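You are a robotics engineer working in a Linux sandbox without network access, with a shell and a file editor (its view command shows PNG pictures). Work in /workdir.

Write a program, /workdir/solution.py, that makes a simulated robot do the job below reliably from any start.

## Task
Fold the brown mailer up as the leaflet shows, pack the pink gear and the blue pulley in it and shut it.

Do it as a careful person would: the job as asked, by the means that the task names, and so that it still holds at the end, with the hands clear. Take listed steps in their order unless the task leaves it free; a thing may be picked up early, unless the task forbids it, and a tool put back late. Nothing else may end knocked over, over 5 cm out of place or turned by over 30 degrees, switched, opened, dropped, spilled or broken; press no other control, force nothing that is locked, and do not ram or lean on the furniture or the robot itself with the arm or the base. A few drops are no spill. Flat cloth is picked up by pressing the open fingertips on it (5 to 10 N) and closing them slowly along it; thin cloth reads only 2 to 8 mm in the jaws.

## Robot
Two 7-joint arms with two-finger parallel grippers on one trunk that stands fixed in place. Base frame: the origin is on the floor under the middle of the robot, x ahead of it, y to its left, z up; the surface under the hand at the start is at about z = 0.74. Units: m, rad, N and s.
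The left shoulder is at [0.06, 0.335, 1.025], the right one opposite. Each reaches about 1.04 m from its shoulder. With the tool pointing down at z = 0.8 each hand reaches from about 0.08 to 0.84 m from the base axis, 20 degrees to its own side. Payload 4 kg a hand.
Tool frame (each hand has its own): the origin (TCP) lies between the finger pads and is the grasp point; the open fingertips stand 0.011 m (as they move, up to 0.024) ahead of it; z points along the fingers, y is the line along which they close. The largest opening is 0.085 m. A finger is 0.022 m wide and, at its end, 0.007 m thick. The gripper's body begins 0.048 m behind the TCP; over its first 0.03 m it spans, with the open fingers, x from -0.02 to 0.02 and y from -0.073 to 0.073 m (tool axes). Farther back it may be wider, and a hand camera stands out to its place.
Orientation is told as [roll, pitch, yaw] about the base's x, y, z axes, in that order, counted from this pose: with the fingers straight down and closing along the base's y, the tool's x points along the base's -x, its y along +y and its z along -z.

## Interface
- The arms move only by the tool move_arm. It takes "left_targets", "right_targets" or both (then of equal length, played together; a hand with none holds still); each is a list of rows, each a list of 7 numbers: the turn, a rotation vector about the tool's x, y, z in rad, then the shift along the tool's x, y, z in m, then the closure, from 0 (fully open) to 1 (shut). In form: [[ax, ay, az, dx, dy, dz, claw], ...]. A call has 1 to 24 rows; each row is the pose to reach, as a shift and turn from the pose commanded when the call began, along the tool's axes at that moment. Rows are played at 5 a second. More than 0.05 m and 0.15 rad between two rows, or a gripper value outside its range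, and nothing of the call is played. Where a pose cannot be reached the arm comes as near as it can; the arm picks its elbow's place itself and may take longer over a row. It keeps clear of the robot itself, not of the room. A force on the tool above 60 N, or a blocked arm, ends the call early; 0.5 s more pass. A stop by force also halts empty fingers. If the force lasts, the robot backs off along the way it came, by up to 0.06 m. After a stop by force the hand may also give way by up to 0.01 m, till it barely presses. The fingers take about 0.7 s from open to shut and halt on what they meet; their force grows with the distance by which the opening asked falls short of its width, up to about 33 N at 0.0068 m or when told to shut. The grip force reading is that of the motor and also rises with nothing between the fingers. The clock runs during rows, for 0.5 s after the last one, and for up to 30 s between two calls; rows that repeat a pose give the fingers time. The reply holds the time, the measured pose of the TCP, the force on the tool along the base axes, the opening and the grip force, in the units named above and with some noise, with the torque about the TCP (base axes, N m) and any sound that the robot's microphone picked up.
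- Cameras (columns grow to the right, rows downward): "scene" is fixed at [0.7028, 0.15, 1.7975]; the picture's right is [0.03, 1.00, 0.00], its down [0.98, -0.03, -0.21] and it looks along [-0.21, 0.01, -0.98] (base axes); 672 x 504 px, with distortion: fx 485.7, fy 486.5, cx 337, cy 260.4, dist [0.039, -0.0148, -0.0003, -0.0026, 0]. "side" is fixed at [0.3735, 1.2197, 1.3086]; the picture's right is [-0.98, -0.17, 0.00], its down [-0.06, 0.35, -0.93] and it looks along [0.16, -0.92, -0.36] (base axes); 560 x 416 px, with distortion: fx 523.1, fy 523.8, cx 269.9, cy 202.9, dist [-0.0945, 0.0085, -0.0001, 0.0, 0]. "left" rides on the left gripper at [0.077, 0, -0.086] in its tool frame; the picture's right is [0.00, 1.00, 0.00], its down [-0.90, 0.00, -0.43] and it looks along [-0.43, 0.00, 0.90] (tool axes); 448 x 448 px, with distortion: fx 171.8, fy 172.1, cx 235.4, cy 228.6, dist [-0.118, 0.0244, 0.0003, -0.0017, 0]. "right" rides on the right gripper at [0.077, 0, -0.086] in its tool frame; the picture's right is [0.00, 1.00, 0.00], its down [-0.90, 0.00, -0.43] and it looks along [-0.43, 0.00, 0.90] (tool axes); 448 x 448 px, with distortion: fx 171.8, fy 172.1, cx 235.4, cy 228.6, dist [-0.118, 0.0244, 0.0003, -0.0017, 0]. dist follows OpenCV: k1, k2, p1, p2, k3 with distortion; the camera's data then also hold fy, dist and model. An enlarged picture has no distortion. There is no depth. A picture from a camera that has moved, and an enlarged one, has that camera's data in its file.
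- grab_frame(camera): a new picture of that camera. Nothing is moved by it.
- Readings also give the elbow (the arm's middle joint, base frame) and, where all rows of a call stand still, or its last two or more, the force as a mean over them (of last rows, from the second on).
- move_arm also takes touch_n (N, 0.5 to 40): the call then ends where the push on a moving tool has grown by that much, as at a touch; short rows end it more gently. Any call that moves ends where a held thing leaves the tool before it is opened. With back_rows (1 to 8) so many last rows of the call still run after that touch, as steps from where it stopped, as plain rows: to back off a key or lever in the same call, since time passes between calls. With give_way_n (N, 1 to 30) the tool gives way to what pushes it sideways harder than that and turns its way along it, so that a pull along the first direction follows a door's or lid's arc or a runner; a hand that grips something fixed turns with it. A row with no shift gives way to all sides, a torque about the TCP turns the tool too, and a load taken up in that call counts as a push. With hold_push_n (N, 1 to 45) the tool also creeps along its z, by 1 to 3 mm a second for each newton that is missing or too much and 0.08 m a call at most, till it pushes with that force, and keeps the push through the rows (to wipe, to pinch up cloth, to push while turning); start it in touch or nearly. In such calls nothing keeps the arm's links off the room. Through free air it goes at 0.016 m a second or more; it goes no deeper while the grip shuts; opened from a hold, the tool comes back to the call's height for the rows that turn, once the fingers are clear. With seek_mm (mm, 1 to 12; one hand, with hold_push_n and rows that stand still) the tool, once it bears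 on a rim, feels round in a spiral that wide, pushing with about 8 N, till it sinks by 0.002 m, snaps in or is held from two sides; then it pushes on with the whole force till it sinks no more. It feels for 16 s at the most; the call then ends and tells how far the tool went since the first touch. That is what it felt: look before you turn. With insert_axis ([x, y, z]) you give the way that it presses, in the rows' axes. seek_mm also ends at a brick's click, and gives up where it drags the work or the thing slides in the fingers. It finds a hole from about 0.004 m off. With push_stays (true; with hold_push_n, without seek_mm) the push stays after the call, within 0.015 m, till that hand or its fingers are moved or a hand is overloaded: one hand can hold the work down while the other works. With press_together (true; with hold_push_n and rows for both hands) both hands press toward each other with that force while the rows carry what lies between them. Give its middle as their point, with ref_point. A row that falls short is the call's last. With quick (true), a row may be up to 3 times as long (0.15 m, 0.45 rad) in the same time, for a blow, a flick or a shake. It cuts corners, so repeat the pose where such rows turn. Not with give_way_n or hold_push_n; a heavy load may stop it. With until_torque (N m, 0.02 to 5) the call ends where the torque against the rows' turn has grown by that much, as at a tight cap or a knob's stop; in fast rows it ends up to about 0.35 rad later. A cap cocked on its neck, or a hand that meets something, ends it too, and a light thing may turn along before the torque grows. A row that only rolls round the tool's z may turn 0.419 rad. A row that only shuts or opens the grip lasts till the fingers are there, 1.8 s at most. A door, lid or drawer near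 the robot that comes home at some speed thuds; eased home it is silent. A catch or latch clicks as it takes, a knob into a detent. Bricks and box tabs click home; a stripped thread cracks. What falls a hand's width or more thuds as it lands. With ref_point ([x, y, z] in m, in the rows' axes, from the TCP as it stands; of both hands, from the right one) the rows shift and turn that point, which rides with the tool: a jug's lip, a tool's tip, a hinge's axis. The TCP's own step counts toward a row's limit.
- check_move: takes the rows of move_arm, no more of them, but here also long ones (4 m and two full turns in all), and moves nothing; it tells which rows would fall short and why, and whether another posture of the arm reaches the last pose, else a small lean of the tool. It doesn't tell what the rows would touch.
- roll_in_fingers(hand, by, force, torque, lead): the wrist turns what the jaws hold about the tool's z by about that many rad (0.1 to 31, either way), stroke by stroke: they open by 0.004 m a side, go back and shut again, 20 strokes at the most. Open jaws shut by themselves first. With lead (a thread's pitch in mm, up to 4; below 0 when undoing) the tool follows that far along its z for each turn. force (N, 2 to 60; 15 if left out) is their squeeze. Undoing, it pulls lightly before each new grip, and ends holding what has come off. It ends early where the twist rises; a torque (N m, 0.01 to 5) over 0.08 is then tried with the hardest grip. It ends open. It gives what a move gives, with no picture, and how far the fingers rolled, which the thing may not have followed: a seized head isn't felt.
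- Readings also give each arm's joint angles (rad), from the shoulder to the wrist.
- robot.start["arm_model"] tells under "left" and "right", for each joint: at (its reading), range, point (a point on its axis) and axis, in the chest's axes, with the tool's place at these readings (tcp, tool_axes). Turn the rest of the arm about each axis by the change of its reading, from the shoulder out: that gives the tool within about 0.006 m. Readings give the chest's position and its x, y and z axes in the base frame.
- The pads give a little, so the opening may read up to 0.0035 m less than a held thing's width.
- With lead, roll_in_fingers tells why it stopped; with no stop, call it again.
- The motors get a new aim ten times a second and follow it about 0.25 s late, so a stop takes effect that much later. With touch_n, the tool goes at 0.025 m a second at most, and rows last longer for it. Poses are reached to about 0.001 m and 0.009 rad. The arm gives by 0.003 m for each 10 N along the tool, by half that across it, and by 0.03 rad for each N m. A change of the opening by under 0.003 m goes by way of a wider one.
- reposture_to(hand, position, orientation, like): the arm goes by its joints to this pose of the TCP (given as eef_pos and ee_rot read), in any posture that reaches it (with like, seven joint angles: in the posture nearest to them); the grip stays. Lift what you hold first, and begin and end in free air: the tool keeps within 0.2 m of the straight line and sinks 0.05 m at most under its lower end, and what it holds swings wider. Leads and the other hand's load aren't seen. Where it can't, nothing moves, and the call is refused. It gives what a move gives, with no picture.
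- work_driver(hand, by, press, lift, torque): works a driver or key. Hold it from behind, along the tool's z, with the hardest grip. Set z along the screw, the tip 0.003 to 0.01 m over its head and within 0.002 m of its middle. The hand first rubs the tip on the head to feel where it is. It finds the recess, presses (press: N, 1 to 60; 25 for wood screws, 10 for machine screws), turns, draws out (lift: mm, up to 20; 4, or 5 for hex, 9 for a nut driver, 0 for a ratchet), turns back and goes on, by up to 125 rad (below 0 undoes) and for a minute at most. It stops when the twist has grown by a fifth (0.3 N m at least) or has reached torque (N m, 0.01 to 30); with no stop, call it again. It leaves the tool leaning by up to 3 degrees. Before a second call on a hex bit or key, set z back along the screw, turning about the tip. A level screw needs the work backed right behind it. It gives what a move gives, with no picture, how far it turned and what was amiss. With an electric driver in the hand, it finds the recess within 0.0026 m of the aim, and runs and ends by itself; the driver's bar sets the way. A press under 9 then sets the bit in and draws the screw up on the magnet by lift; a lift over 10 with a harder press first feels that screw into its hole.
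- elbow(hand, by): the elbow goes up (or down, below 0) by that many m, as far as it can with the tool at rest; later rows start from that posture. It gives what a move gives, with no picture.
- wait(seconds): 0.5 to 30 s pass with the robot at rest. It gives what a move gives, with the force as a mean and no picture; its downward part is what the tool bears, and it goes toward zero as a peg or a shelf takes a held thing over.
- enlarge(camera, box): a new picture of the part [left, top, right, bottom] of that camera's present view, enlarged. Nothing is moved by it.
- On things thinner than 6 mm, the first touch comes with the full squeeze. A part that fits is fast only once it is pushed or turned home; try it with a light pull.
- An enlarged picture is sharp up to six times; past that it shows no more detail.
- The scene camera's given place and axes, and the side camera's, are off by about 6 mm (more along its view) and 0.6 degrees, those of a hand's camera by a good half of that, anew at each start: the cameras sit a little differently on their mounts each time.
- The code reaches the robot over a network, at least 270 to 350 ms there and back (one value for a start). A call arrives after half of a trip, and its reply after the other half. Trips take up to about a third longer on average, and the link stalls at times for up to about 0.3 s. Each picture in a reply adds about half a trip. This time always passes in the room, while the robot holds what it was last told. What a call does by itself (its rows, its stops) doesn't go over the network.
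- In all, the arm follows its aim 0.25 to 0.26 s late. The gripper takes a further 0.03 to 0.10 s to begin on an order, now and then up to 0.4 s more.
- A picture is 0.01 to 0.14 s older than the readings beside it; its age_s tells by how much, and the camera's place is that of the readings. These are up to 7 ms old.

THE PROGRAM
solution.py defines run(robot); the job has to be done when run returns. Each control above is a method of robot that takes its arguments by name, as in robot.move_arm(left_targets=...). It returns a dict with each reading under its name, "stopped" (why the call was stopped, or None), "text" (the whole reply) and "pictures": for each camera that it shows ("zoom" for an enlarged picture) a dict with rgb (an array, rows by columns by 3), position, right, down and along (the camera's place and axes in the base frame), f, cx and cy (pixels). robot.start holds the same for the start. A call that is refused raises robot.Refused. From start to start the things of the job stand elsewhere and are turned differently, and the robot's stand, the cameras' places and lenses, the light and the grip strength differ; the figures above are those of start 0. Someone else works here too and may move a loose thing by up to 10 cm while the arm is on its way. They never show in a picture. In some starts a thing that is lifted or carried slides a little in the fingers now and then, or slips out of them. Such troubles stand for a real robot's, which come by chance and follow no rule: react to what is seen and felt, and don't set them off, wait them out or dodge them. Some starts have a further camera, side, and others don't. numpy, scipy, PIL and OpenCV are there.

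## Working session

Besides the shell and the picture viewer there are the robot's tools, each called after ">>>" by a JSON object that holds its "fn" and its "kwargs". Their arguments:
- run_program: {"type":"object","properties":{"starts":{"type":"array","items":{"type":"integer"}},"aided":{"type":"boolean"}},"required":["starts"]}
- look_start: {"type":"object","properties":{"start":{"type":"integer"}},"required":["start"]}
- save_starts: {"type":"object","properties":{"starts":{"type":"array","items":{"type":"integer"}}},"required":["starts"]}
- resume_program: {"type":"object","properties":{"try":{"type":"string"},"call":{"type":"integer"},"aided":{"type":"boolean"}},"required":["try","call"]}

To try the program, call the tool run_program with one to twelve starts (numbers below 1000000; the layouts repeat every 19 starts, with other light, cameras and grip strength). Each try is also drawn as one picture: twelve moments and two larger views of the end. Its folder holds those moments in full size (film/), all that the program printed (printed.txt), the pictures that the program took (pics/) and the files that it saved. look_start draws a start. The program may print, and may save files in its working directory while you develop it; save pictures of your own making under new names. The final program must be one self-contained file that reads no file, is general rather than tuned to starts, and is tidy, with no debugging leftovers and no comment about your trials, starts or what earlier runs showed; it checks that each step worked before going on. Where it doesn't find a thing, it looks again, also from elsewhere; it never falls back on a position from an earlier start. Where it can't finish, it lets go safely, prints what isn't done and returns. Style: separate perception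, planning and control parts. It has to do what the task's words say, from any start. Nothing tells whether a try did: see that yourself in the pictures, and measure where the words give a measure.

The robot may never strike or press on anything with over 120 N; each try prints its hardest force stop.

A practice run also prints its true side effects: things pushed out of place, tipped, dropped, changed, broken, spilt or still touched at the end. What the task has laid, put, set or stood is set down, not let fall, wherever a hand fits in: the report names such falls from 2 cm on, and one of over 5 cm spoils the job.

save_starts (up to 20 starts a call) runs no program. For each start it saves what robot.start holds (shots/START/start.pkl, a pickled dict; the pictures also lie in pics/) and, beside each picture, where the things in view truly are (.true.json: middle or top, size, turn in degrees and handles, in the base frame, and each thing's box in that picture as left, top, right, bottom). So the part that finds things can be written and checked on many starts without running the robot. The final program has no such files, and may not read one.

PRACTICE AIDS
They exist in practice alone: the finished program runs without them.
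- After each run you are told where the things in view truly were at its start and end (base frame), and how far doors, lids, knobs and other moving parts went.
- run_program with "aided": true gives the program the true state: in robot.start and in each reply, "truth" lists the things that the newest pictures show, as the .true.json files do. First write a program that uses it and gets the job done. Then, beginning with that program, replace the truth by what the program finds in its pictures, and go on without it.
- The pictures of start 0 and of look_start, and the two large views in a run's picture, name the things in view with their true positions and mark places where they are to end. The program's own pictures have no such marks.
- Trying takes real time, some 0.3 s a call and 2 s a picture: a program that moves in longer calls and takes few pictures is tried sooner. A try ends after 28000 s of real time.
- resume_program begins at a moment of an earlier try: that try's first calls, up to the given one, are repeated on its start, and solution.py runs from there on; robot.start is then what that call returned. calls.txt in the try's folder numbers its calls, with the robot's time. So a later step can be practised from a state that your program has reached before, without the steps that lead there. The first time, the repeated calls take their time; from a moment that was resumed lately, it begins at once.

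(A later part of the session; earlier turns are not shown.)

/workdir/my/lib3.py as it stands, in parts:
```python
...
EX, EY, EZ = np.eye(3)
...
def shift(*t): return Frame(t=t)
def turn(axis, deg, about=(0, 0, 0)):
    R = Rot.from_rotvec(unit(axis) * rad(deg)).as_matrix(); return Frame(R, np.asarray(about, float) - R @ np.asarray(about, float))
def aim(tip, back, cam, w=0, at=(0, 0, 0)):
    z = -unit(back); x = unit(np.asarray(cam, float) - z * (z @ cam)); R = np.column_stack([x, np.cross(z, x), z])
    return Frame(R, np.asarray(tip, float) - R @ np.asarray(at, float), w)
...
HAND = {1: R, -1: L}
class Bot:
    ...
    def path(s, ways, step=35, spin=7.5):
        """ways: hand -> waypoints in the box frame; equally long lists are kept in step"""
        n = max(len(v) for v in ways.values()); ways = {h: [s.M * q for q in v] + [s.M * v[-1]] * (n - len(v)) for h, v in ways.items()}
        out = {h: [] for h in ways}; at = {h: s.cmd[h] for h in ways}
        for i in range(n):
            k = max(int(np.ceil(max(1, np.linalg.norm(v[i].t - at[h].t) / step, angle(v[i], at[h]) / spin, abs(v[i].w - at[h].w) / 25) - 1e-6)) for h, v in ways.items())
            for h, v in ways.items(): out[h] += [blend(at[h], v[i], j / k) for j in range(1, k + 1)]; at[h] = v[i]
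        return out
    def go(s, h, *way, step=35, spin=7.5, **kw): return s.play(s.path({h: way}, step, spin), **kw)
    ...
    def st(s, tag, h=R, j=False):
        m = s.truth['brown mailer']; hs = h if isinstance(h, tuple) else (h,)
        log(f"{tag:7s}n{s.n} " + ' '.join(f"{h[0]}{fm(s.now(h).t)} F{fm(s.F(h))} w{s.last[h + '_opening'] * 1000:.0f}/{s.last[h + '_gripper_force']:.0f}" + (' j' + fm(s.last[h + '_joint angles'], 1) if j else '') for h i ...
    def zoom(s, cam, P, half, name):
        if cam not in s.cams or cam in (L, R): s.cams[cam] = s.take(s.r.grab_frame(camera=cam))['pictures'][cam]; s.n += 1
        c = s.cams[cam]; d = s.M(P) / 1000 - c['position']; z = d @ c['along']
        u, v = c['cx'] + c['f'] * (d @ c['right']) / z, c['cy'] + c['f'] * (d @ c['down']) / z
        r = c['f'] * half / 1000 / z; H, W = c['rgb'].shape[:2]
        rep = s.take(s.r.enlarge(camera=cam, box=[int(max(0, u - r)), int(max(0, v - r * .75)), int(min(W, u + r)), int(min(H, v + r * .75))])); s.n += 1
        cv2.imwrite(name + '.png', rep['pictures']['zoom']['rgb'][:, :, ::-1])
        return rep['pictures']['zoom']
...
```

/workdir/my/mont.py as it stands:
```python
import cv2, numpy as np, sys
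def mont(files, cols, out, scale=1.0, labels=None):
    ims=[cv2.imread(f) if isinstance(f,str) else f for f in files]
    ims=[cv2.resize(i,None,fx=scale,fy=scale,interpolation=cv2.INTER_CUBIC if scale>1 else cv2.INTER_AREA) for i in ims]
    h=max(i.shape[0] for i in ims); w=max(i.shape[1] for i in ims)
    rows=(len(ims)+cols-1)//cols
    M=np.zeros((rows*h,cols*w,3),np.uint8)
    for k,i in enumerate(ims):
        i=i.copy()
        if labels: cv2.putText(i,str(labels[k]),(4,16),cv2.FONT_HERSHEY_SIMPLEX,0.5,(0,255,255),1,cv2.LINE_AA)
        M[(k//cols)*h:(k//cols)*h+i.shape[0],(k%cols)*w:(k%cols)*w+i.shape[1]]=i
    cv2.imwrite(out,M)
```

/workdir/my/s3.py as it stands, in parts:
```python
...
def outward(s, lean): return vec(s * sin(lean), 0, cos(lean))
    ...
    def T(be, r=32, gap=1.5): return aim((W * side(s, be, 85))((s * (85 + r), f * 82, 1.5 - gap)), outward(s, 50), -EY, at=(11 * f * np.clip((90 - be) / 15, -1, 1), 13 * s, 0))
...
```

```bash
cd /workdir; ls; ls my; cat my/lib3.py; cat my/s3.py
```

```text
my
pics
runs
shots
solution.py
start0
e1.py
e10.py
e11.py
e12.py
e13.py
e14.py
e15.py
e16.py
e17.py
e18.py
e19.py
e2.py
e20.py
e21.py
e3.py
e4.py
e5.py
e6.py
e7.py
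e8.py
e9.py
fitc.py
geo.py
lib0.py
lib1.py
lib2.py
lib3.py
m1.png
m2.png
mont.py
s3.py
show.py
topview.py
import numpy as np, cv2
from scipy.spatial.transform import Rotation as Rot
np.set_printoptions(precision=1, suppress=True, linewidth=160)
rad = np.radians
def vec(*a): return np.array(a, float)
def unit(v): v = np.asarray(v, float); return v / np.linalg.norm(v)
def cos(a): return np.cos(rad(a))
def sin(a): return np.sin(rad(a))
EX, EY, EZ = np.eye(3)
DOWN = np.diag([-1.0, 1.0, -1.0])
def log(*a):
    with open('log.txt', 'a') as f: print(*a, file=f)
def fm(v, d=0): return '[' + ' '.join(f'{x:.{d}f}'.replace('-0', '0') if abs(x) < .5 and d == 0 else f'{x:.{d}f}' for x in v) + ']'
class Frame:
    def __init__(s, R=np.eye(3), t=(0, 0, 0), w=None): s.R = np.array(R, float); s.t = np.array(t, float); s.w = w
    def __mul__(s, o): return Frame(s.R @ o.R, s.R @ o.t + s.t, o.w)
    def __call__(s, p): return np.asarray(p, float) @ s.R.T + s.t
    def inv(s): return Frame(s.R.T, -s.R.T @ s.t)
    def moved(s, d): return Frame(s.R, s.t + d, s.w)
    def backed(s, d): return s.moved(-s.R[:, 2] * d)
    def opened(s, w): return Frame(s.R, s.t, w)
def shift(*t): return Frame(t=t)
def turn(axis, deg, about=(0, 0, 0)):
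    R = Rot.from_rotvec(unit(axis) * rad(deg)).as_matrix(); return Frame(R, np.asarray(about, float) - R @ np.asarray(about, float))
def aim(tip, back, cam, w=0, at=(0, 0, 0)):
    z = -unit(back); x = unit(np.asarray(cam, float) - z * (z @ cam)); R = np.column_stack([x, np.cross(z, x), z])
    return Frame(R, np.asarray(tip, float) - R @ np.asarray(at, float), w)
def blend(a, b, k):
    r = Rot.from_matrix(b.R @ a.R.T).as_rotvec()
    return Frame(Rot.from_rotvec(r * k).as_matrix() @ a.R, a.t + (b.t - a.t) * k, a.w + (b.w - a.w) * k)
def angle(a, b): return np.degrees(Rot.from_matrix(b.R @ a.R.T).magnitude())
def ahead(w): return np.sqrt(57.5**2 - (max(w, 0) / 2 - 5.7)**2) - 33.5
def tcp(q): return (q.t - q.R[:, 2] * ahead(q.w)) / 1000
def front(a): return turn(EX, -a, (0, -51.5, 1.5))
def back(a): return turn(EX, a, (0, 51.5, 1.5))
def lid(a): return turn(EX, a, (0, 112.5, 1.5))
def tuck(a): return turn(EX, a, (0, 212.1, 1.5))
def side(s, a, X=88.2): return turn(EY, -s * a, (s * X, 0, 1.5))
L, R = 'left', 'right'
HAND = {1: R, -1: L}
class Bot:
    def __init__(s, robot):
        s.r = robot; s.last = robot.start; s.truth = {}; s.cmd = {}; s.n = 0; s.M = Frame(); s.cams = {}
        s.take(robot.start)
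        for h in (L, R):
            w = min(85, s.last[h + '_opening'] * 1000); s.cmd[h] = Frame(w=0 if w < 12 else w); s.cmd[h] = s.meas(h)
    def take(s, rep):
        if 'left_eef_pos' in rep: s.last = rep
        s.fresh = {t['name']: t for t in rep.get('truth', []) or []}; s.truth.update(s.fresh)
        return rep
    def locate(s):
        m = s.truth['brown mailer']; c = vec(*m['centre'][:2], 0.74) * 1000; yaw = m['yaw']
        s.M = shift(*c) * turn(EZ, yaw); s.yaw = yaw
    def meas(s, h):
        Q = Rot.from_euler('xyz', s.last[h + '_ee_rot']).as_matrix() @ DOWN; w = s.cmd[h].w
        return Frame(Q, vec(*s.last[h + '_eef_pos']) * 1000 + Q[:, 2] * ahead(w), w)
    def F(s, h): return s.M.R.T @ vec(*s.last.get(h + '_mean force', s.last[h + '_force']))
    def play(s, paths, **kw):
        n = max(len(v) for v in paths.values()); paths = {h: v + [v[-1]] * (n - len(v)) for h, v in paths.items()}
        for i in range(0, n, 24):
            args = {}
            for h, v in paths.items():
                p0, Q0 = tcp(s.cmd[h]), s.cmd[h].R
                args[h + '_targets'] = [[*map(float, Rot.from_matrix(Q0.T @ q.R).as_rotvec()), *map(float, Q0.T @ (tcp(q) - p0)), float(np.clip(1 - q.w / 85, 0, 1))] for q in v[i:i + 24]]
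            rep = s.take(s.r.move_arm(**args, **kw)); s.n += 1
            for h, v in paths.items(): s.cmd[h] = v[i:i + 24][-1]
            s.notes(rep)
            far = [h for h in paths if np.linalg.norm(s.meas(h).t - s.cmd[h].t) > 28 or angle(s.meas(h), s.cmd[h]) > 8]
            if far and not rep['stopped'] and 'hold_push_n' not in kw: log('  FAR', far, [(fm(s.meas(h).t - s.cmd[h].t), round(angle(s.meas(h), s.cmd[h]))) for h in far], [fm(s.last[h + '_joint angles'], 1) for h in far])
            if rep['stopped'] or 'hold_push_n' in kw or 'give_way_n' in kw or far:
                for h in paths: s.cmd[h] = s.meas(h)
            if rep['stopped']:
                if 'touch_n' not in kw or 'as was asked;' not in rep['stopped']: log('  stopped:', rep['stopped'][:150])
                break
        return rep
    def notes(s, rep):
        extra = [l for l in rep['text'].split('\n') if not l.startswith(('time_s', 'left_', 'right_', 'chest', 'left joints', 'right joints', 'stopped', 'stops so'))]
        if extra: log('  note:', ' / '.join(extra)[:200])
    def path(s, ways, step=35, spin=7.5):
        """ways: hand -> waypoints in the box frame; equally long lists are kept in step"""
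        n = max(len(v) for v in ways.values()); ways = {h: [s.M * q for q in v] + [s.M * v[-1]] * (n - len(v)) for h, v in ways.items()}
        out = {h: [] for h in ways}; at = {h: s.cmd[h] for h in ways}
        for i in range(n):
            k = max(int(np.ceil(max(1, np.linalg.norm(v[i].t - at[h].t) / step, angle(v[i], at[h]) / spin, abs(v[i].w - at[h].w) / 25) - 1e-6)) for h, v in ways.items())
            for h, v in ways.items(): out[h] += [blend(at[h], v[i], j / k) for j in range(1, k + 1)]; at[h] = v[i]
        return out
    def go(s, h, *way, step=35, spin=7.5, **kw): return s.play(s.path({h: way}, step, spin), **kw)
    def both(s, left, right, step=35, spin=7.5, **kw): return s.play(s.path({L: left, R: right}, step, spin), **kw)
    def at(s, h): return s.M.inv() * s.cmd[h]
    def now(s, h): return s.M.inv() * s.meas(h)
    def grip(s, h, w):
        q = s.cmd[h]; s.play({h: [Frame(q.R, q.t + q.R[:, 2] * (ahead(w) - ahead(q.w)), w)]}); return s.last[h + '_opening'] * 1000
    def give(s, h, q, F):
        u = (s.M * q).t - vec(60, 335 if h == L else -335, 0); u[2] = 0; u = s.M.R.T @ unit(u)
        return q.moved(-(np.diag([.72, .72, .52]) + .17 * (np.outer(u, EZ) + np.outer(EZ, u))) @ vec(*F))
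    def hold(s, h, xy, back, cam, F=(0, 0, 30), z=3):
        q = aim((*xy, z), back, cam); q = q.moved(EZ * (11 * abs(q.R[2, 0]) + 7 * abs(q.R[2, 1])))
        s.go(h, q.backed(75), q.backed(20)); s.go(h, q, step=4); s.go(h, s.give(h, q, F), step=4)
        e = s.F(h) - vec(*F)
        if np.abs(e).max() > 3.5: s.go(h, s.give(h, s.at(h), -e * .8), step=4)
    def lift(s, h, d=80):
        q = Frame(s.at(h).R, s.now(h).t + EZ * 4, s.cmd[h].w); s.go(h, q, step=6); s.go(h, q.backed(d))
    def wait(s, t): s.notes(s.take(s.r.wait(seconds=t))); s.n += 1
    def see(s, name=None, cam='scene', P=(0, 40, 20), half=300):
        c = s.zoom(cam, P, half, name or 'last'); s.locate(); return c
    def ang(s, n): return s.truth['brown mailer ' + n]['now']
    def angles(s):
        return ' '.join(f"{''.join(w[0] for w in n.split()[2:])}={t['now']:.0f}" for n, t in sorted(s.fresh.items()) if 'now' in t and n.startswith('brown') and abs(t['now']) > 1.9)
    def st(s, tag, h=R, j=False):
        m = s.truth['brown mailer']; hs = h if isinstance(h, tuple) else (h,)
        log(f"{tag:7s}n{s.n} " + ' '.join(f"{h[0]}{fm(s.now(h).t)} F{fm(s.F(h))} w{s.last[h + '_opening'] * 1000:.0f}/{s.last[h + '_gripper_force']:.0f}" + (' j' + fm(s.last[h + '_joint angles'], 1) if j else '') for h in hs) + f" m{fm(s.M.inv()(vec(*m['centre']) * 1000))} {m['yaw'] - s.yaw:.0f} {m['tilt']} | {s.angles()}")
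    def zoom(s, cam, P, half, name):
        if cam not in s.cams or cam in (L, R): s.cams[cam] = s.take(s.r.grab_frame(camera=cam))['pictures'][cam]; s.n += 1
        c = s.cams[cam]; d = s.M(P) / 1000 - c['position']; z = d @ c['along']
        u, v = c['cx'] + c['f'] * (d @ c['right']) / z, c['cy'] + c['f'] * (d @ c['down']) / z
        r = c['f'] * half / 1000 / z; H, W = c['rgb'].shape[:2]
        rep = s.take(s.r.enlarge(camera=cam, box=[int(max(0, u - r)), int(max(0, v - r * .75)), int(min(W, u + r)), int(min(H, v + r * .75))])); s.n += 1
        cv2.imwrite(name + '.png', rep['pictures']['zoom']['rgb'][:, :, ::-1])
        return rep['pictures']['zoom']
def resync(b, hands):
    for h in hands:
        q = b.at(h); b.go(h, q.moved(EZ * 24), step=8); b.go(h, q.moved(EZ * 30), step=1.5); b.cmd[h] = b.meas(h)
def azim(a): return vec(cos(a), sin(a), 0)
def upright(b, h, p, yaw, w=0):
    """go to a vertical pose; yaw (0: camera toward the robot) is reached the way that the wrist allows"""
    s = 1 if h == L else -1; q = b.cmd[h]
    up = -q.R[:, 2]; ax = np.cross(up, EZ); Q = q.R if np.linalg.norm(ax) < 1e-6 else turn(ax, np.degrees(np.arccos(np.clip(up[2], -1, 1)))).R @ q.R
    y0 = s * ((s * np.degrees(np.arctan2(-Q[1, 0], -Q[0, 0])) + 45) % 360 - 45)
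    goal = b.M(p); n = int(abs(yaw - y0) // 60) + 1; way = []
    for k in range(1, n + 1):
        u = unit(up + (EZ - up) * k / n); Y = turn(EZ, y0 + (yaw - y0) * k / n).R @ DOWN; ax = np.cross(EZ, u)
        if np.linalg.norm(ax) > 1e-6: Y = turn(ax, np.degrees(np.arccos(np.clip(u[2], -1, 1)))).R @ Y
        way.append(b.M.inv() * Frame(Y, q.t + (goal - q.t) * k / n, q.w + (w - q.w) * k / n))
    return way
def CL(X=-45, w=0, v=31): return aim((X, -51.5 - v, 1.5), -EY, EX * np.sign(X), w)
def BK(w=0, g=25): return aim((64, 51.5 + 33, 1.5), azim(g), EY, w)
def clamp(b, a, h=L, X=-45):
    b.go(h, front(a) * CL(X, w=36, v=90)); b.go(h, front(a) * CL(X, w=36), step=10); b.go(h, front(a) * CL(X), step=10)
def outward(s, lean): return vec(s * sin(lean), 0, cos(lean))
def ear(b, s, f, a, tops):
    h = HAND[s]; W = front(a) if f < 0 else back(a)
    def T(be, r=32, gap=1.5): return aim((W * side(s, be, 85))((s * (85 + r), f * 82, 1.5 - gap)), outward(s, 50), -EY, at=(11 * f * np.clip((90 - be) / 15, -1, 1), 13 * s, 0))
    b.go(h, T(0, gap=14).backed(75), T(0, gap=14)); b.st('near', h); b.go(h, *[T(x) for x in np.linspace(0, 105, 8)], step=10); b.st('ear105', h)
    for t in tops: b.go(h, T(t), step=4); b.st(f'ear{t}', h)
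    b.wait(3); b.st('held', h)
    b.go(h, T(125), T(105), T(105).moved(EX * s * 25), T(105).moved(EX * s * 25).backed(70), step=15); b.st(' free', h)
def IN(s, w=0): return aim((s * 165, 0, 1.5), s * EX, -EY, w)
def chain(s, th, d): return side(s, th) * side(s, d / 2, 149.4) * side(s, d / 2, 156.1)
def raise_side(b, s, G):
    """G: the holder's pose on the level box"""
    h, o = HAND[s], HAND[-s]; roll = lambda r: turn(EY, -s * r, (-s * 130, 0, 2))
    q = roll(10) * chain(s, 0, 10)
    b.both(*([[roll(10) * G], [(q * IN(s, 44)).backed(90)]][::s])); b.st('pre', h, True)
    b.go(h, (q * IN(s, 44)), step=10); b.go(h, q * IN(s), step=10); b.st('pinch', (L, R))
    b.both(*([[roll(5) * G, G], [roll(5) * chain(s, 10, 10) * IN(s), chain(s, 22, 8) * IN(s)]][::s]), spin=4); b.st('t22', (L, R))
    for t in (40, 60, 78, 91):
        b.go(h, chain(s, t - 8, 4) * IN(s), chain(s, t, 0) * IN(s), spin=4); b.st(f't{t}', h)
    b.wait(3); b.go(h, *[chain(s, t, 0) * IN(s) for t in (80, 66, 52)]); b.grip(h, 30); b.go(h, b.at(h).backed(80), step=20); b.st('free', h)
def roll_in(b, s):
    h = HAND[s]; T = lambda X, z, lean, w: aim((s * X, 0, z), outward(s, lean), -EY, w, at=(0, -s * w / 2, 0))
    b.go(h, T(255, 70, 50, 60), T(250, 16, 50, 60)); b.go(h, T(195, 16, 50, 60), step=15); b.st('x195', h); b.go(h, T(150, 36, 50, 60), step=12); b.st('x150', h)
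    b.go(h, T(112, 42, 50, 60), step=8); b.st('x112', h)
    b.go(h, T(90.5, 42, 50, 60), step=6); b.st('x90', h)
    b.go(h, T(90.5, 42, 25, 52), spin=4); b.st('l25', h)
    b.go(h, T(90.5, 36, 0, 45), spin=4); b.st('l0', h); b.zoom(h, (s * 70, 0, 40), 90, 'g2')
    b.go(h, T(90.5, 30, 0, 34), T(90.5, 24, 0, 22), step=3); b.st('w22', h)
    b.go(h, T(90.3, 22, 0, 12), step=2); b.st('w12', h)
    rep = b.go(h, T(85, 22, 0, 0), step=2); b.wait(1); b.st('w0', h)
    b.go(h, T(95, 22, 0, 20), step=2); b.st('open', h)
    b.go(h, T(95, 130, 0, 20)); b.st('away', h); b.zoom(h, (s * 70, 0, 40), 90, 'g3')
def BE(al, w=0, g=25): return back(al) * side(1, -max(0, al - 110) * .9, 85) * aim((94, 51.5 + 27, 1.5), azim(g), EY, w)
def back_wall(b, a, G, top=148):
    roll = lambda r: turn(EY, -r, (-130, 0, 2))
    b.both([roll(r) * front(a - r / 3) * G for r in (6, 12, 16)], [(roll(16) * BE(0, 40)).backed(110).moved(EZ * 40)], spin=6); b.st('rolled', L)
    b.go(R, (roll(16) * BE(0, 40)).backed(65)); b.go(R, (roll(16) * BE(0, 40)).backed(2), step=10)
    b.go(R, roll(16) * BE(0), step=10); b.st('pinch', (L, R))
    rs = (13, 10, 7, 4, 2, 0)
    b.both([roll(r) * front(a - r / 3) * G for r in rs], [roll(r) * BE((16 - r) * 4) for r in rs], spin=4); b.st('r0', (L, R))
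    b.go(R, BE(75), BE(85), spin=5); b.st('a85', (L, R), True)
    b.grip(L, 30); b.go(L, b.at(L).backed(60), step=15); b.go(L, b.at(L).moved(vec(-190, 0, 60)))
    for als in ((100, 110), (120, 130), (135, 140), (144, top)):
        b.go(R, *[BE(al) for al in als], spin=4, step=5); b.st(f'a{als[-1]}', R, als[-1] == top)
    b.wait(4); b.st('held', R); b.zoom('scene', (0, 0, 30), 200, 'g0')
    b.go(R, *[BE(al) for al in (135, 122, 110, 98, 87)], spin=5); b.st('back', R)
    b.grip(R, 30); b.go(R, b.at(R).backed(70), step=15); b.st('free', R)
def roll_in(b, s):
    h = HAND[s]; T = lambda X, z, lean, w: aim((s * X, 0, z), outward(s, lean), -EY, w, at=(0, -s * w / 2, 0))
    b.go(h, T(255, 70, 50, 60), T(250, 16, 50, 60)); b.go(h, T(195, 16, 50, 60), T(150, 36, 50, 60), step=15); b.st('x150', h)
    b.go(h, T(112, 42, 50, 60), T(91, 42, 50, 60), step=8); b.st('x90', h)
    b.go(h, T(91, 50, 32, 42), spin=4); b.st('l32', h)
    b.go(h, T(91, 52, 25, 24), spin=2); b.st('l25', h); b.zoom(h, (s * 70, 0, 40), 90, 'g1')
    b.go(h, T(91, 45, 12, 18), spin=2); b.st('l12', h)
    b.go(h, T(91, 32, 0, 15), step=3, spin=3); b.st('l0', h)
    b.go(h, T(91, 18, 0, 15), step=3); b.st('z18', h); b.zoom(h, (s * 70, 0, 40), 90, 'g2')
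    b.go(h, T(85, 18, 0, 0), step=2); b.wait(1); b.st('w0', h)
    b.go(h, T(95, 18, 0, 20), step=2); b.st('open', h)
    b.go(h, T(95, 130, 0, 20)); b.st('away', h); b.zoom(h, (s * 70, 0, 40), 90, 'g3')
def BW(s, w=0, g=25): return aim((s * 64, 51.5 + 33, 1.5), vec(s * cos(g), sin(g), 0), EY, w)
def hold_back(b, s, a, to=90):
    h = HAND[s]; b.go(h, (back(a) * BW(s, 36)).backed(110).moved(EZ * 30), (back(a) * BW(s, 36)).backed(90)); b.st('pre', h, True)
    b.go(h, back(a) * BW(s, 36), step=12); b.go(h, back(a) * BW(s), step=10); b.go(h, back(to) * BW(s), spin=3); b.st('holdb', h, True)
```

```bash
cd /workdir; cat my/e18.py; echo ------; cat my/e20.py; echo ------; cat my/e21.py; echo -----; cat my/show.py; ls runs | tail -5; cat runs/040_start2/log.txt
```

```text
def run(robot):
    b = Bot(robot); b.see(); a = b.ang('front wall')
    b.go(R, *upright(b, R, (260, 60, 200), -150)); b.see(); clamp(b, a)
    S = shift(450, 0, 740) * turn(EZ, -90)
    b.go(L, b.M.inv() * S * front(a) * CL(), step=10, spin=3); b.M = S; b.yaw = -90; b.st('moved', L)
    back_wall(b, a, CL())
    b.both([aim((-100, -70, 150), EZ, -EX, 36)], [aim((260, -20, 160), outward(1, 50), -EY)]); b.see(P=(100, 0, 30), half=150); b.st('look')
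    a = b.ang('front wall'); clamp(b, a); b.st('clamp', L)
    ear(b, 1, -1, a, (125, 145)); ear(b, 1, 1, b.ang('back wall'), (125, 150))
    raise_side(b, 1, front(a) * CL())
    roll_in(b, 1)
    b.grip(L, 30); b.go(L, b.at(L).backed(70), step=15); b.see('g4', P=(60, 0, 30), half=150); b.st('end')
------
def run(robot):
    b = Bot(robot); b.M = shift(457, 6, 740) * turn(EZ, -96); b.yaw = -96
    b.grip(L, 36); b.go(L, b.at(L).backed(70), step=15)
    b.go(L, *upright(b, L, (-220, 0, 170), 120, 36)); b.see()
    hold_back(b, -1, b.ang('back wall')); b.see()
    roll_in(b, 1); b.see('g4', P=(60, 0, 30), half=150); b.st('end')
------
def run(robot):
    b = Bot(robot); b.M = shift(458, 7, 740) * turn(EZ, -96); b.yaw = -96; s = 1
    h = HAND[s]; T = lambda X, z, lean, w: aim((s * X, 0, z), outward(s, lean), -EY, w, at=(0, -s * w / 2, 0))
    b.go(h, T(180, 110, 40, 60), T(160, 36, 50, 60)); b.go(h, T(112, 42, 50, 60), T(91, 42, 50, 60), step=10); b.st('x90', h)
    b.go(h, T(91, 42, 25, 52), T(91, 36, 0, 45), spin=4); b.st('l0', h)
    b.go(h, T(91, 20, 0, 34), step=3); b.st('w34', h)
    for w in (26, 20, 15, 11):
        b.go(h, T(91, 20 + (34 - w) / 8, 0, w), step=2); b.st(f'w{w}', h)
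    b.go(h, T(89.5, 23, 0, 7.5), step=2); b.st('w7', h); b.zoom(h, (s * 70, 0, 40), 90, 'g2')
    for z in (18, 13, 8):
        b.go(h, T(89.5, z, 0, 7.5), step=2); b.st(f'z{z}', h)
    b.go(h, T(95, 14, 0, 20), step=2); b.st('open', h)
    b.go(h, T(95, 130, 0, 20)); b.st('away', h); b.zoom(h, (s * 70, 0, 40), 90, 'g3')
-----
import sys,glob; sys.path.insert(0,'/workdir/my')
from mont import *
d=sorted(glob.glob('/workdir/runs/*'))[-1] if len(sys.argv)<2 or sys.argv[1]=='-' else sorted(glob.glob('/workdir/runs/'+sys.argv[1]+'*'))[-1]
pat=sys.argv[2] if len(sys.argv)>2 else 'g*.png'
fs=sorted(glob.glob(d+'/'+pat))
cols=int(sys.argv[3]) if len(sys.argv)>3 else 3
sc=float(sys.argv[4]) if len(sys.argv)>4 else 0.8
if fs: mont(fs,min(cols,len(fs)),'/workdir/my/m1.png',sc,[f.split('/')[-1][:-4] for f in fs])
036_start2
037_start2
038_start2
039_start2
040_start2
x90    n2 r[73 1 65] F[1 0 1] w61/0 m[-1 0 3] 0 1 | bw=90 rbe=89 rfe=88 riw=36 row=82 rwt=57
l0     n3 r[74 8 48] F[20 -1 21] w46/3 m[-5 4 2] 1 0 | bw=90 rbe=89 rfe=88 riw=68 row=81 rwt=56
w34    n4 r[73 9 44] F[16 -2 38] w36/4 m[-6 4 1] 2 0 | bw=90 fw=85 lbe=-2 rbe=89 rfe=88 riw=94 row=84 rwt=39
w26    n5 r[76 10 43] F[11 -1 33] w27/2 m[-6 4 2] 2 0 | bw=90 fw=85 lbe=-2 rbe=89 rfe=89 riw=96 row=87 rwt=51
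w20    n6 r[77 9 43] F[8 0 32] w20/2 m[-6 4 2] 2 0 | bw=90 fw=85 lbe=-2 rbe=89 rfe=89 riw=101 row=88 rwt=57
w15    n7 r[78 9 42] F[5 0 30] w15/2 m[-6 4 2] 2 0 | bw=90 fw=85 lbe=-2 rbe=89 rfe=89 riw=102 row=89 rwt=67
w11    n8 r[79 8 42] F[3 0 29] w12/2 m[-6 4 2] 1 0 | bw=90 fw=85 rbe=89 rfe=89 riw=105 row=90 rwt=71
w7     n9 r[79 8 42] F[1 0 29] w11/13 m[-5 4 2] 1 0 | bw=90 fw=85 rbe=90 rfe=90 riw=110 row=90 rwt=70
z18    n12 r[79 8 42] F[5 -2 38] w11/13 m[-5 4 1] 1 0 | bw=90 fw=85 rbe=90 rfe=90 riw=108 row=90 rwt=72
  FAR ['right'] [('[9 6 28]', 5)] ['[0.2 0.7 -0.5 1.8 0.6 0.7 1.9]']
z13    n13 r[79 9 41] F[9 -6 48] w11/13 m[-5 4 1] 1 0 | bw=90 fw=85 rbe=90 rfe=89 riw=103 row=90 rwt=77
  note: heard: click
  stopped: stopped in row 6 (right hand): the force on the tool passed its limit at 62 N (the readings are from after the stop); the commanded pose is now the me
z8     n14 r[79 11 42] F[2 0 4] w11/14 m[-7 5 3] 1 2 | bw=91 fw=85 rbe=89 rfe=89 riw=99 row=90 rwt=81
open   n15 r[80 8 39] F[7 -4 45] w20/0 m[-7 5 2] 1 1 | bw=91 fw=85 rbe=90 rfe=89 riw=99 row=90 rwt=80
away   n16 r[85 -1 130] F[0 0 1] w20/0 m[-5 3 2] 1 1 | bw=91 lfe=-12 riw=99 rwt=80
```

View /workdir/my/m1.png

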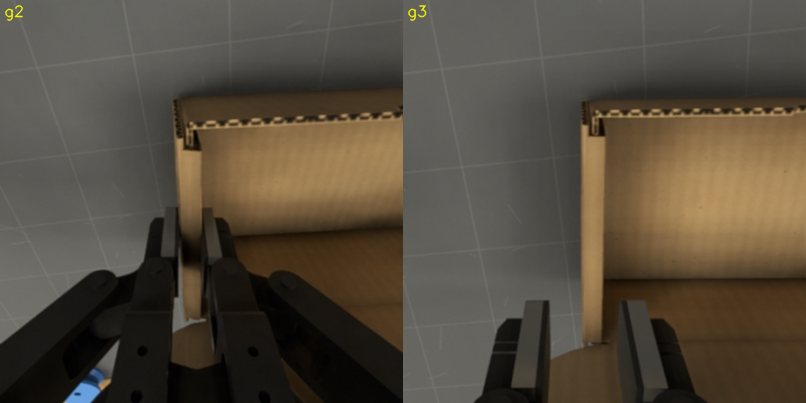

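```bash
cd /workdir; ls runs/040_start2 runs/040_start2/film; cat my/mont.py; cat runs/040_start2/calls.txt | tail -22 | cut -c1-150
```

```text
runs/040_start2:
calls.txt
film
film.png
g2.png
g3.png
log.txt
pics
printed.txt
solution.py

runs/040_start2/film:
00_336s.png
01_336s.png
02_354s.png
03_354s.png
04_354s.png
05_375s.png
06_375s.png
07_396s.png
08_396s.png
09_396s.png
10_415s.png
11_415s.png
import cv2, numpy as np, sys
def mont(files, cols, out, scale=1.0, labels=None):
    ims=[cv2.imread(f) if isinstance(f,str) else f for f in files]
    ims=[cv2.resize(i,None,fx=scale,fy=scale,interpolation=cv2.INTER_CUBIC if scale>1 else cv2.INTER_AREA) for i in ims]
    h=max(i.shape[0] for i in ims); w=max(i.shape[1] for i in ims)
    rows=(len(ims)+cols-1)//cols
    M=np.zeros((rows*h,cols*w,3),np.uint8)
    for k,i in enumerate(ims):
        i=i.copy()
        if labels: cv2.putText(i,str(labels[k]),(4,16),cv2.FONT_HERSHEY_SIMPLEX,0.5,(0,255,255),1,cv2.LINE_AA)
        M[(k//cols)*h:(k//cols)*h+i.shape[0],(k%cols)*w:(k%cols)*w+i.shape[1]]=i
    cv2.imwrite(out,M)
156 381.8 s move_arm
157 382.1 s grab_frame
158 382.6 s enlarge
159 383.1 s enlarge
160 385.9 s move_arm
161 388.3 s move_arm
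162 391.9 s move_arm
163 394.0 s move_arm
164 396.0 s move_arm
165 397.2 s move_arm
166 398.5 s move_arm
167 400.2 s move_arm
168 401.8 s move_arm
169 402.2 s grab_frame
170 402.7 s enlarge
171 404.3 s move_arm
172 405.7 s move_arm
173 407.6 s move_arm
174 412.1 s move_arm
175 413.8 s move_arm
176 414.1 s grab_frame
177 414.6 s enlarge
```

```bash
cd /workdir; python3 - <<'E'
import sys; sys.path.insert(0,'my')
from mont import *
d='runs/040_start2/film/'
import cv2
print(cv2.imread(d+'07_396s.png').shape)
mont([d+'07_396s.png',d+'08_396s.png',d+'09_396s.png',d+'11_415s.png'],2,'my/m1.png',0.9)
E
```

```text
(400, 640, 3)
```

View /workdir/my/m1.png

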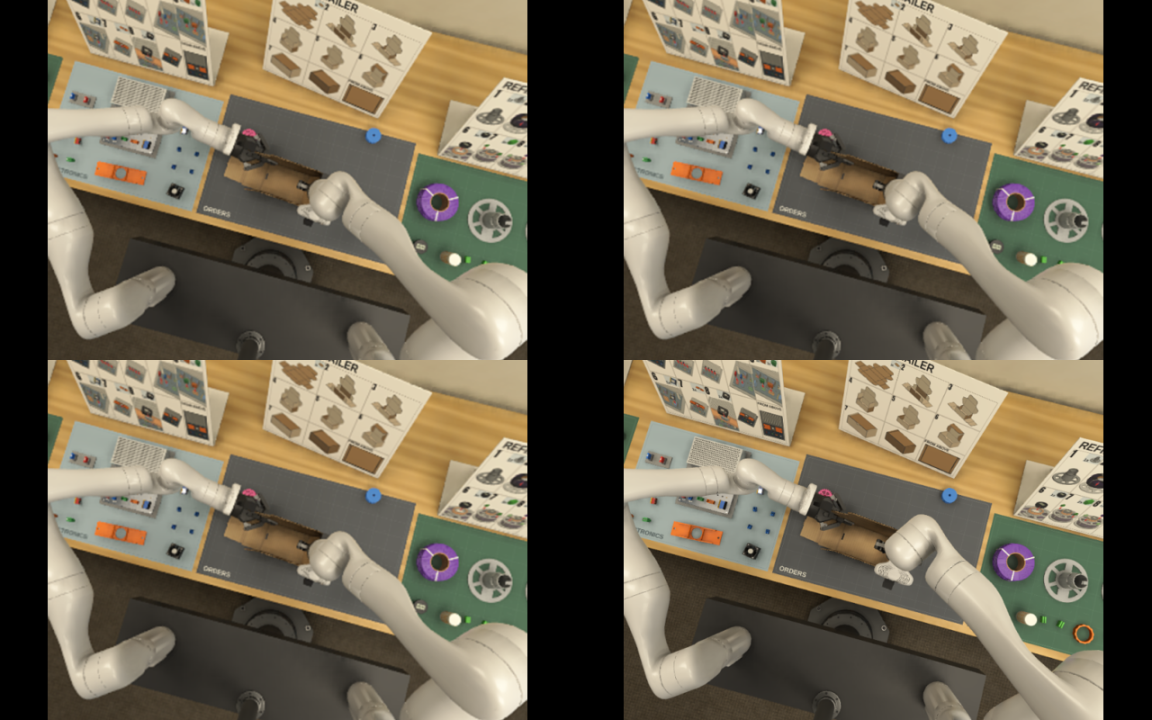

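```bash
cd /workdir; cat > my/e22.py <<'E'
def run(robot):
    b = Bot(robot); b.M = shift(458, 7, 740) * turn(EZ, -96); b.yaw = -96; s = 1
    h = HAND[s]; T = lambda X, z, lean, w: turn(EX, 6, (0, -8, 40)) * aim((s * X, -8, z), outward(s, lean), -EY, w, at=(0, -s * w / 2, 0))
    b.go(h, T(180, 110, 40, 60), T(160, 36, 50, 60)); b.go(h, T(112, 42, 50, 60), T(91, 42, 50, 60), step=10); b.st('x90', h)
    b.go(h, T(91, 42, 25, 52), T(91, 36, 0, 45), spin=4); b.st('l0', h)
    b.go(h, T(91, 24, 0, 34), step=3); b.st('w34', h)
    for w in (26, 20, 15, 11):
        b.go(h, T(91, 24 + (34 - w) / 8, 0, w), step=2); b.st(f'w{w}', h)
    b.go(h, T(89.5, 27, 0, 7.5), step=2); b.st('w7', h); b.zoom(h, (s * 70, 0, 40), 90, 'g2')
    for z in (22, 17, 12):
        b.go(h, T(89.5, z, 0, 7.5), step=2); b.st(f'z{z}', h)
    b.go(h, T(95, 14, 0, 20), step=2); b.st('open', h)
    b.go(h, T(95, 130, 0, 20)); b.st('away', h); b.zoom(h, (s * 70, 0, 40), 90, 'g3')
E
cat my/lib3.py my/s3.py my/e22.py > solution.py
```

```text
(no output)
```

>>> {"fn": "resume_program", "kwargs": {"try": "039_start2", "call": 159, "aided": true}}

```text
start 2: the program ran to its end; ended at 412 s after 18 calls; force stops 0; side effects: mailer back is still touched; mailer left back ear is still touched; picture: runs/041_start2/film.png
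truly, at the start (base frame, m): brown mailer middle [0.406, 0.007, 0.741], turned -94.0 degrees; pink gear middle [0.58, 0.185, 0.748], turned -122.0 degrees; brown mailer inside top [0.41, 0.006, 0.743], turned -94.0 degrees; blue pulley middle [0.69, -0.21, 0.748], turned 51.0 degrees; brown mailer right inner wall middle [0.393, -0.179, 0.741], turned to -0.0 degrees (shut 90.0, open 0.0); brown mailer right wall top middle [0.395, -0.146, 0.741], turned to -0.0 degrees (shut 90.0, open 0.0); brown mailer right back ear middle [0.479, -0.106, 0.741], turned to 0.0 degrees (shut 90.0, open 0.0); brown mailer right outer wall middle [0.398, -0.112, 0.741], turned to -0.0 degrees (shut 90.0, open 0.0); brown mailer right lid wing middle [0.561, -0.104, 0.741], turned to 0.0 degrees (shut 90.0, open 0.0); refill coil middle [0.53, -0.455, 0.761], turned -90.0 degrees; brown mailer left inner wall middle [0.419, 0.192, 0.741], turned to -0.0 degrees (shut 90.0, open 0.0); brown mailer left wall top middle [0.417, 0.159, 0.741], turned to -0.0 degrees (shut 90.0, open 0.0); brown mailer left back ear middle [0.494, 0.108, 0.741], turned to 0.0 degrees (shut 90.0, open 0.0); humidity meter middle [0.38, -0.44, 0.748], turned -90.0 degrees; heat sink middle [0.48, 0.335, 0.746], turned -93.0 degrees; brown mailer left outer wall middle [0.414, 0.125, 0.741], turned to -0.0 degrees (shut 90.0, open 0.0)
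truly, at the end (base frame, m): brown mailer middle [0.459, 0.008, 0.743], turned -96.0 degrees; pink gear middle [0.58, 0.185, 0.748], turned -122.0 degrees; brown mailer inside top [0.463, 0.007, 0.744], turned -96.0 degrees; blue pulley middle [0.69, -0.21, 0.748], turned 51.0 degrees; brown mailer left back ear middle [0.521, 0.11, 0.77], turned to -0.5 degrees (shut 90.0, open 0.0); brown mailer left lid wing middle [0.519, 0.103, 0.852], turned to 1.0 degrees (shut 90.0, open 0.0); brown mailer left outer wall middle [0.471, 0.126, 0.741], turned to 1.0 degrees (shut 90.0, open 0.0); brown mailer right lid wing middle [0.498, -0.094, 0.856], turned to -0.1 degrees (shut 90.0, open 0.0); brown mailer back wall middle [0.51, 0.003, 0.774], turned to 90.0 degrees (shut 90.0, open 0.0); brown mailer right wall top middle [0.45, -0.076, 0.806], turned to 82.8 degrees (shut 90.0, open 0.0); brown mailer left wall top middle [0.475, 0.16, 0.742], turned to 1.2 degrees (shut 90.0, open 0.0); brown mailer lid middle [0.509, 0.004, 0.854], turned to 1.2 degrees (shut 90.0, open 0.0); brown mailer left front ear middle [0.412, 0.121, 0.77], turned to -11.5 degrees (shut 90.0, open 0.0); brown mailer right front ear middle [0.418, -0.073, 0.775], turned to 89.4 degrees (shut 90.0, open 0.0); brown mailer right inner wall middle [0.45, -0.073, 0.777], turned to 96.5 degrees (shut 90.0, open 0.0); brown mailer right outer wall middle [0.449, -0.08, 0.775], turned to 89.6 degrees (shut 90.0, open 0.0)
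truly, parts that move: brown mailer right inner wall turns from 90 (shut) to 0 (open) degrees: -0 at the start, -0 to 102.5 on the way, 96.5 at the end; brown mailer right wall top turns from 90 (shut) to 0 (open) degrees: -0 at the start, -0 to 93.9 on the way, 82.8 at the end; brown mailer right back ear turns from 90 (shut) to 0 (open) degrees: 0 at the start, 0 to 89.5 on the way, 89.4 at the end; brown mailer right outer wall turns from 90 (shut) to 0 (open) degrees: -0 at the start, -0 to 89.7 on the way, 89.6 at the end; brown mailer right lid wing turns from 90 (shut) to 0 (open) degrees: 0 at the start, -0.1 to 0 on the way, -0.1 at the end; brown mailer left inner wall turns from 90 (shut) to 0 (open) degrees: -0 at the start, -0 to 1.2 on the way, 1.2 at the end; brown mailer left wall top turns from 90 (shut) to 0 (open) degrees: -0 at the start, -0 to 1.2 on the way, 1.2 at the end; brown mailer left back ear turns from 90 (shut) to 0 (open) degrees: 0 at the start, -0.8 to 0 on the way, -0.5 at the end
```

```bash
cd /workdir; cat $(ls -d runs/* | tail -1)/log.txt
```

```text
x90    n2 r[72 -10 65] F[1 0 1] w61/0 m[-1 0 3] 0 1 | bw=90 fw=84 rbe=89 rfe=88 riw=36 row=83 rwt=57
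l0     n3 r[68 -7 37] F[0 1 2] w45/1 m[0 0 3] 0 1 | bw=90 fw=85 rbe=89 rfe=89 riw=49 row=88 rwt=83
w34    n4 r[74 -5 25] F[-1 1 0] w39/0 m[0 0 3] 0 1 | bw=90 fw=85 rbe=89 rfe=89 riw=55 row=88 rwt=92
w26    n5 r[78 -6 26] F[-2 1 -1] w26/1 m[1 0 3] 0 1 | bw=90 fw=85 rbe=89 rfe=89 riw=64 row=89 rwt=94
w20    n6 r[80 -6 26] F[-3 1 -0] w22/5 m[1 0 4] 0 1 | bw=90 fw=85 rbe=89 rfe=89 riw=71 row=89 rwt=92
w15    n7 r[83 -6 27] F[-3 1 0] w18/14 m[2 0 4] 0 1 | bw=90 fw=85 rbe=89 rfe=89 riw=89 row=89 rwt=80
  stopped: stopped in row 2 (right hand): the held thing left the tool; the commanded pose is now the measured one
w11    n8 r[86 -6 27] F[-3 0 0] w11/1 m[1 1 3] 0 1 | bw=90 fw=85 rbe=90 rfe=89 riw=102 row=90 rwt=77
w7     n9 r[86 -7 27] F[-4 0 1] w10/8 m[1 0 3] 0 1 | bw=90 fw=85 rbe=90 rfe=89 riw=100 row=90 rwt=80
  note: heard: click
z22    n12 r[85 -6 24] F[-2 0 4] w10/7 m[0 1 2] 0 0 | bw=90 fw=85 rbe=90 rfe=89 riw=100 row=90 rwt=80
z17    n13 r[85 -5 23] F[-1 -1 11] w10/8 m[0 1 1] 0 0 | bw=90 fw=85 rbe=90 rfe=89 riw=100 row=90 rwt=80
z12    n14 r[85 -4 18] F[-1 -2 12] w10/9 m[0 1 1] 0 0 | bw=90 fw=85 rbe=90 rfe=89 riw=100 row=90 rwt=81
open   n15 r[86 -6 13] F[0 0 -0] w20/0 m[-1 1 3] 0 1 | bw=90 fw=85 rbe=89 rfe=89 riw=96 row=90 rwt=83
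away   n16 r[86 -18 129] F[0 1 -1] w20/0 m[-1 0 3] 0 1 | bw=90 lfe=-12 rfe=89 riw=96 row=90 rwt=83
```

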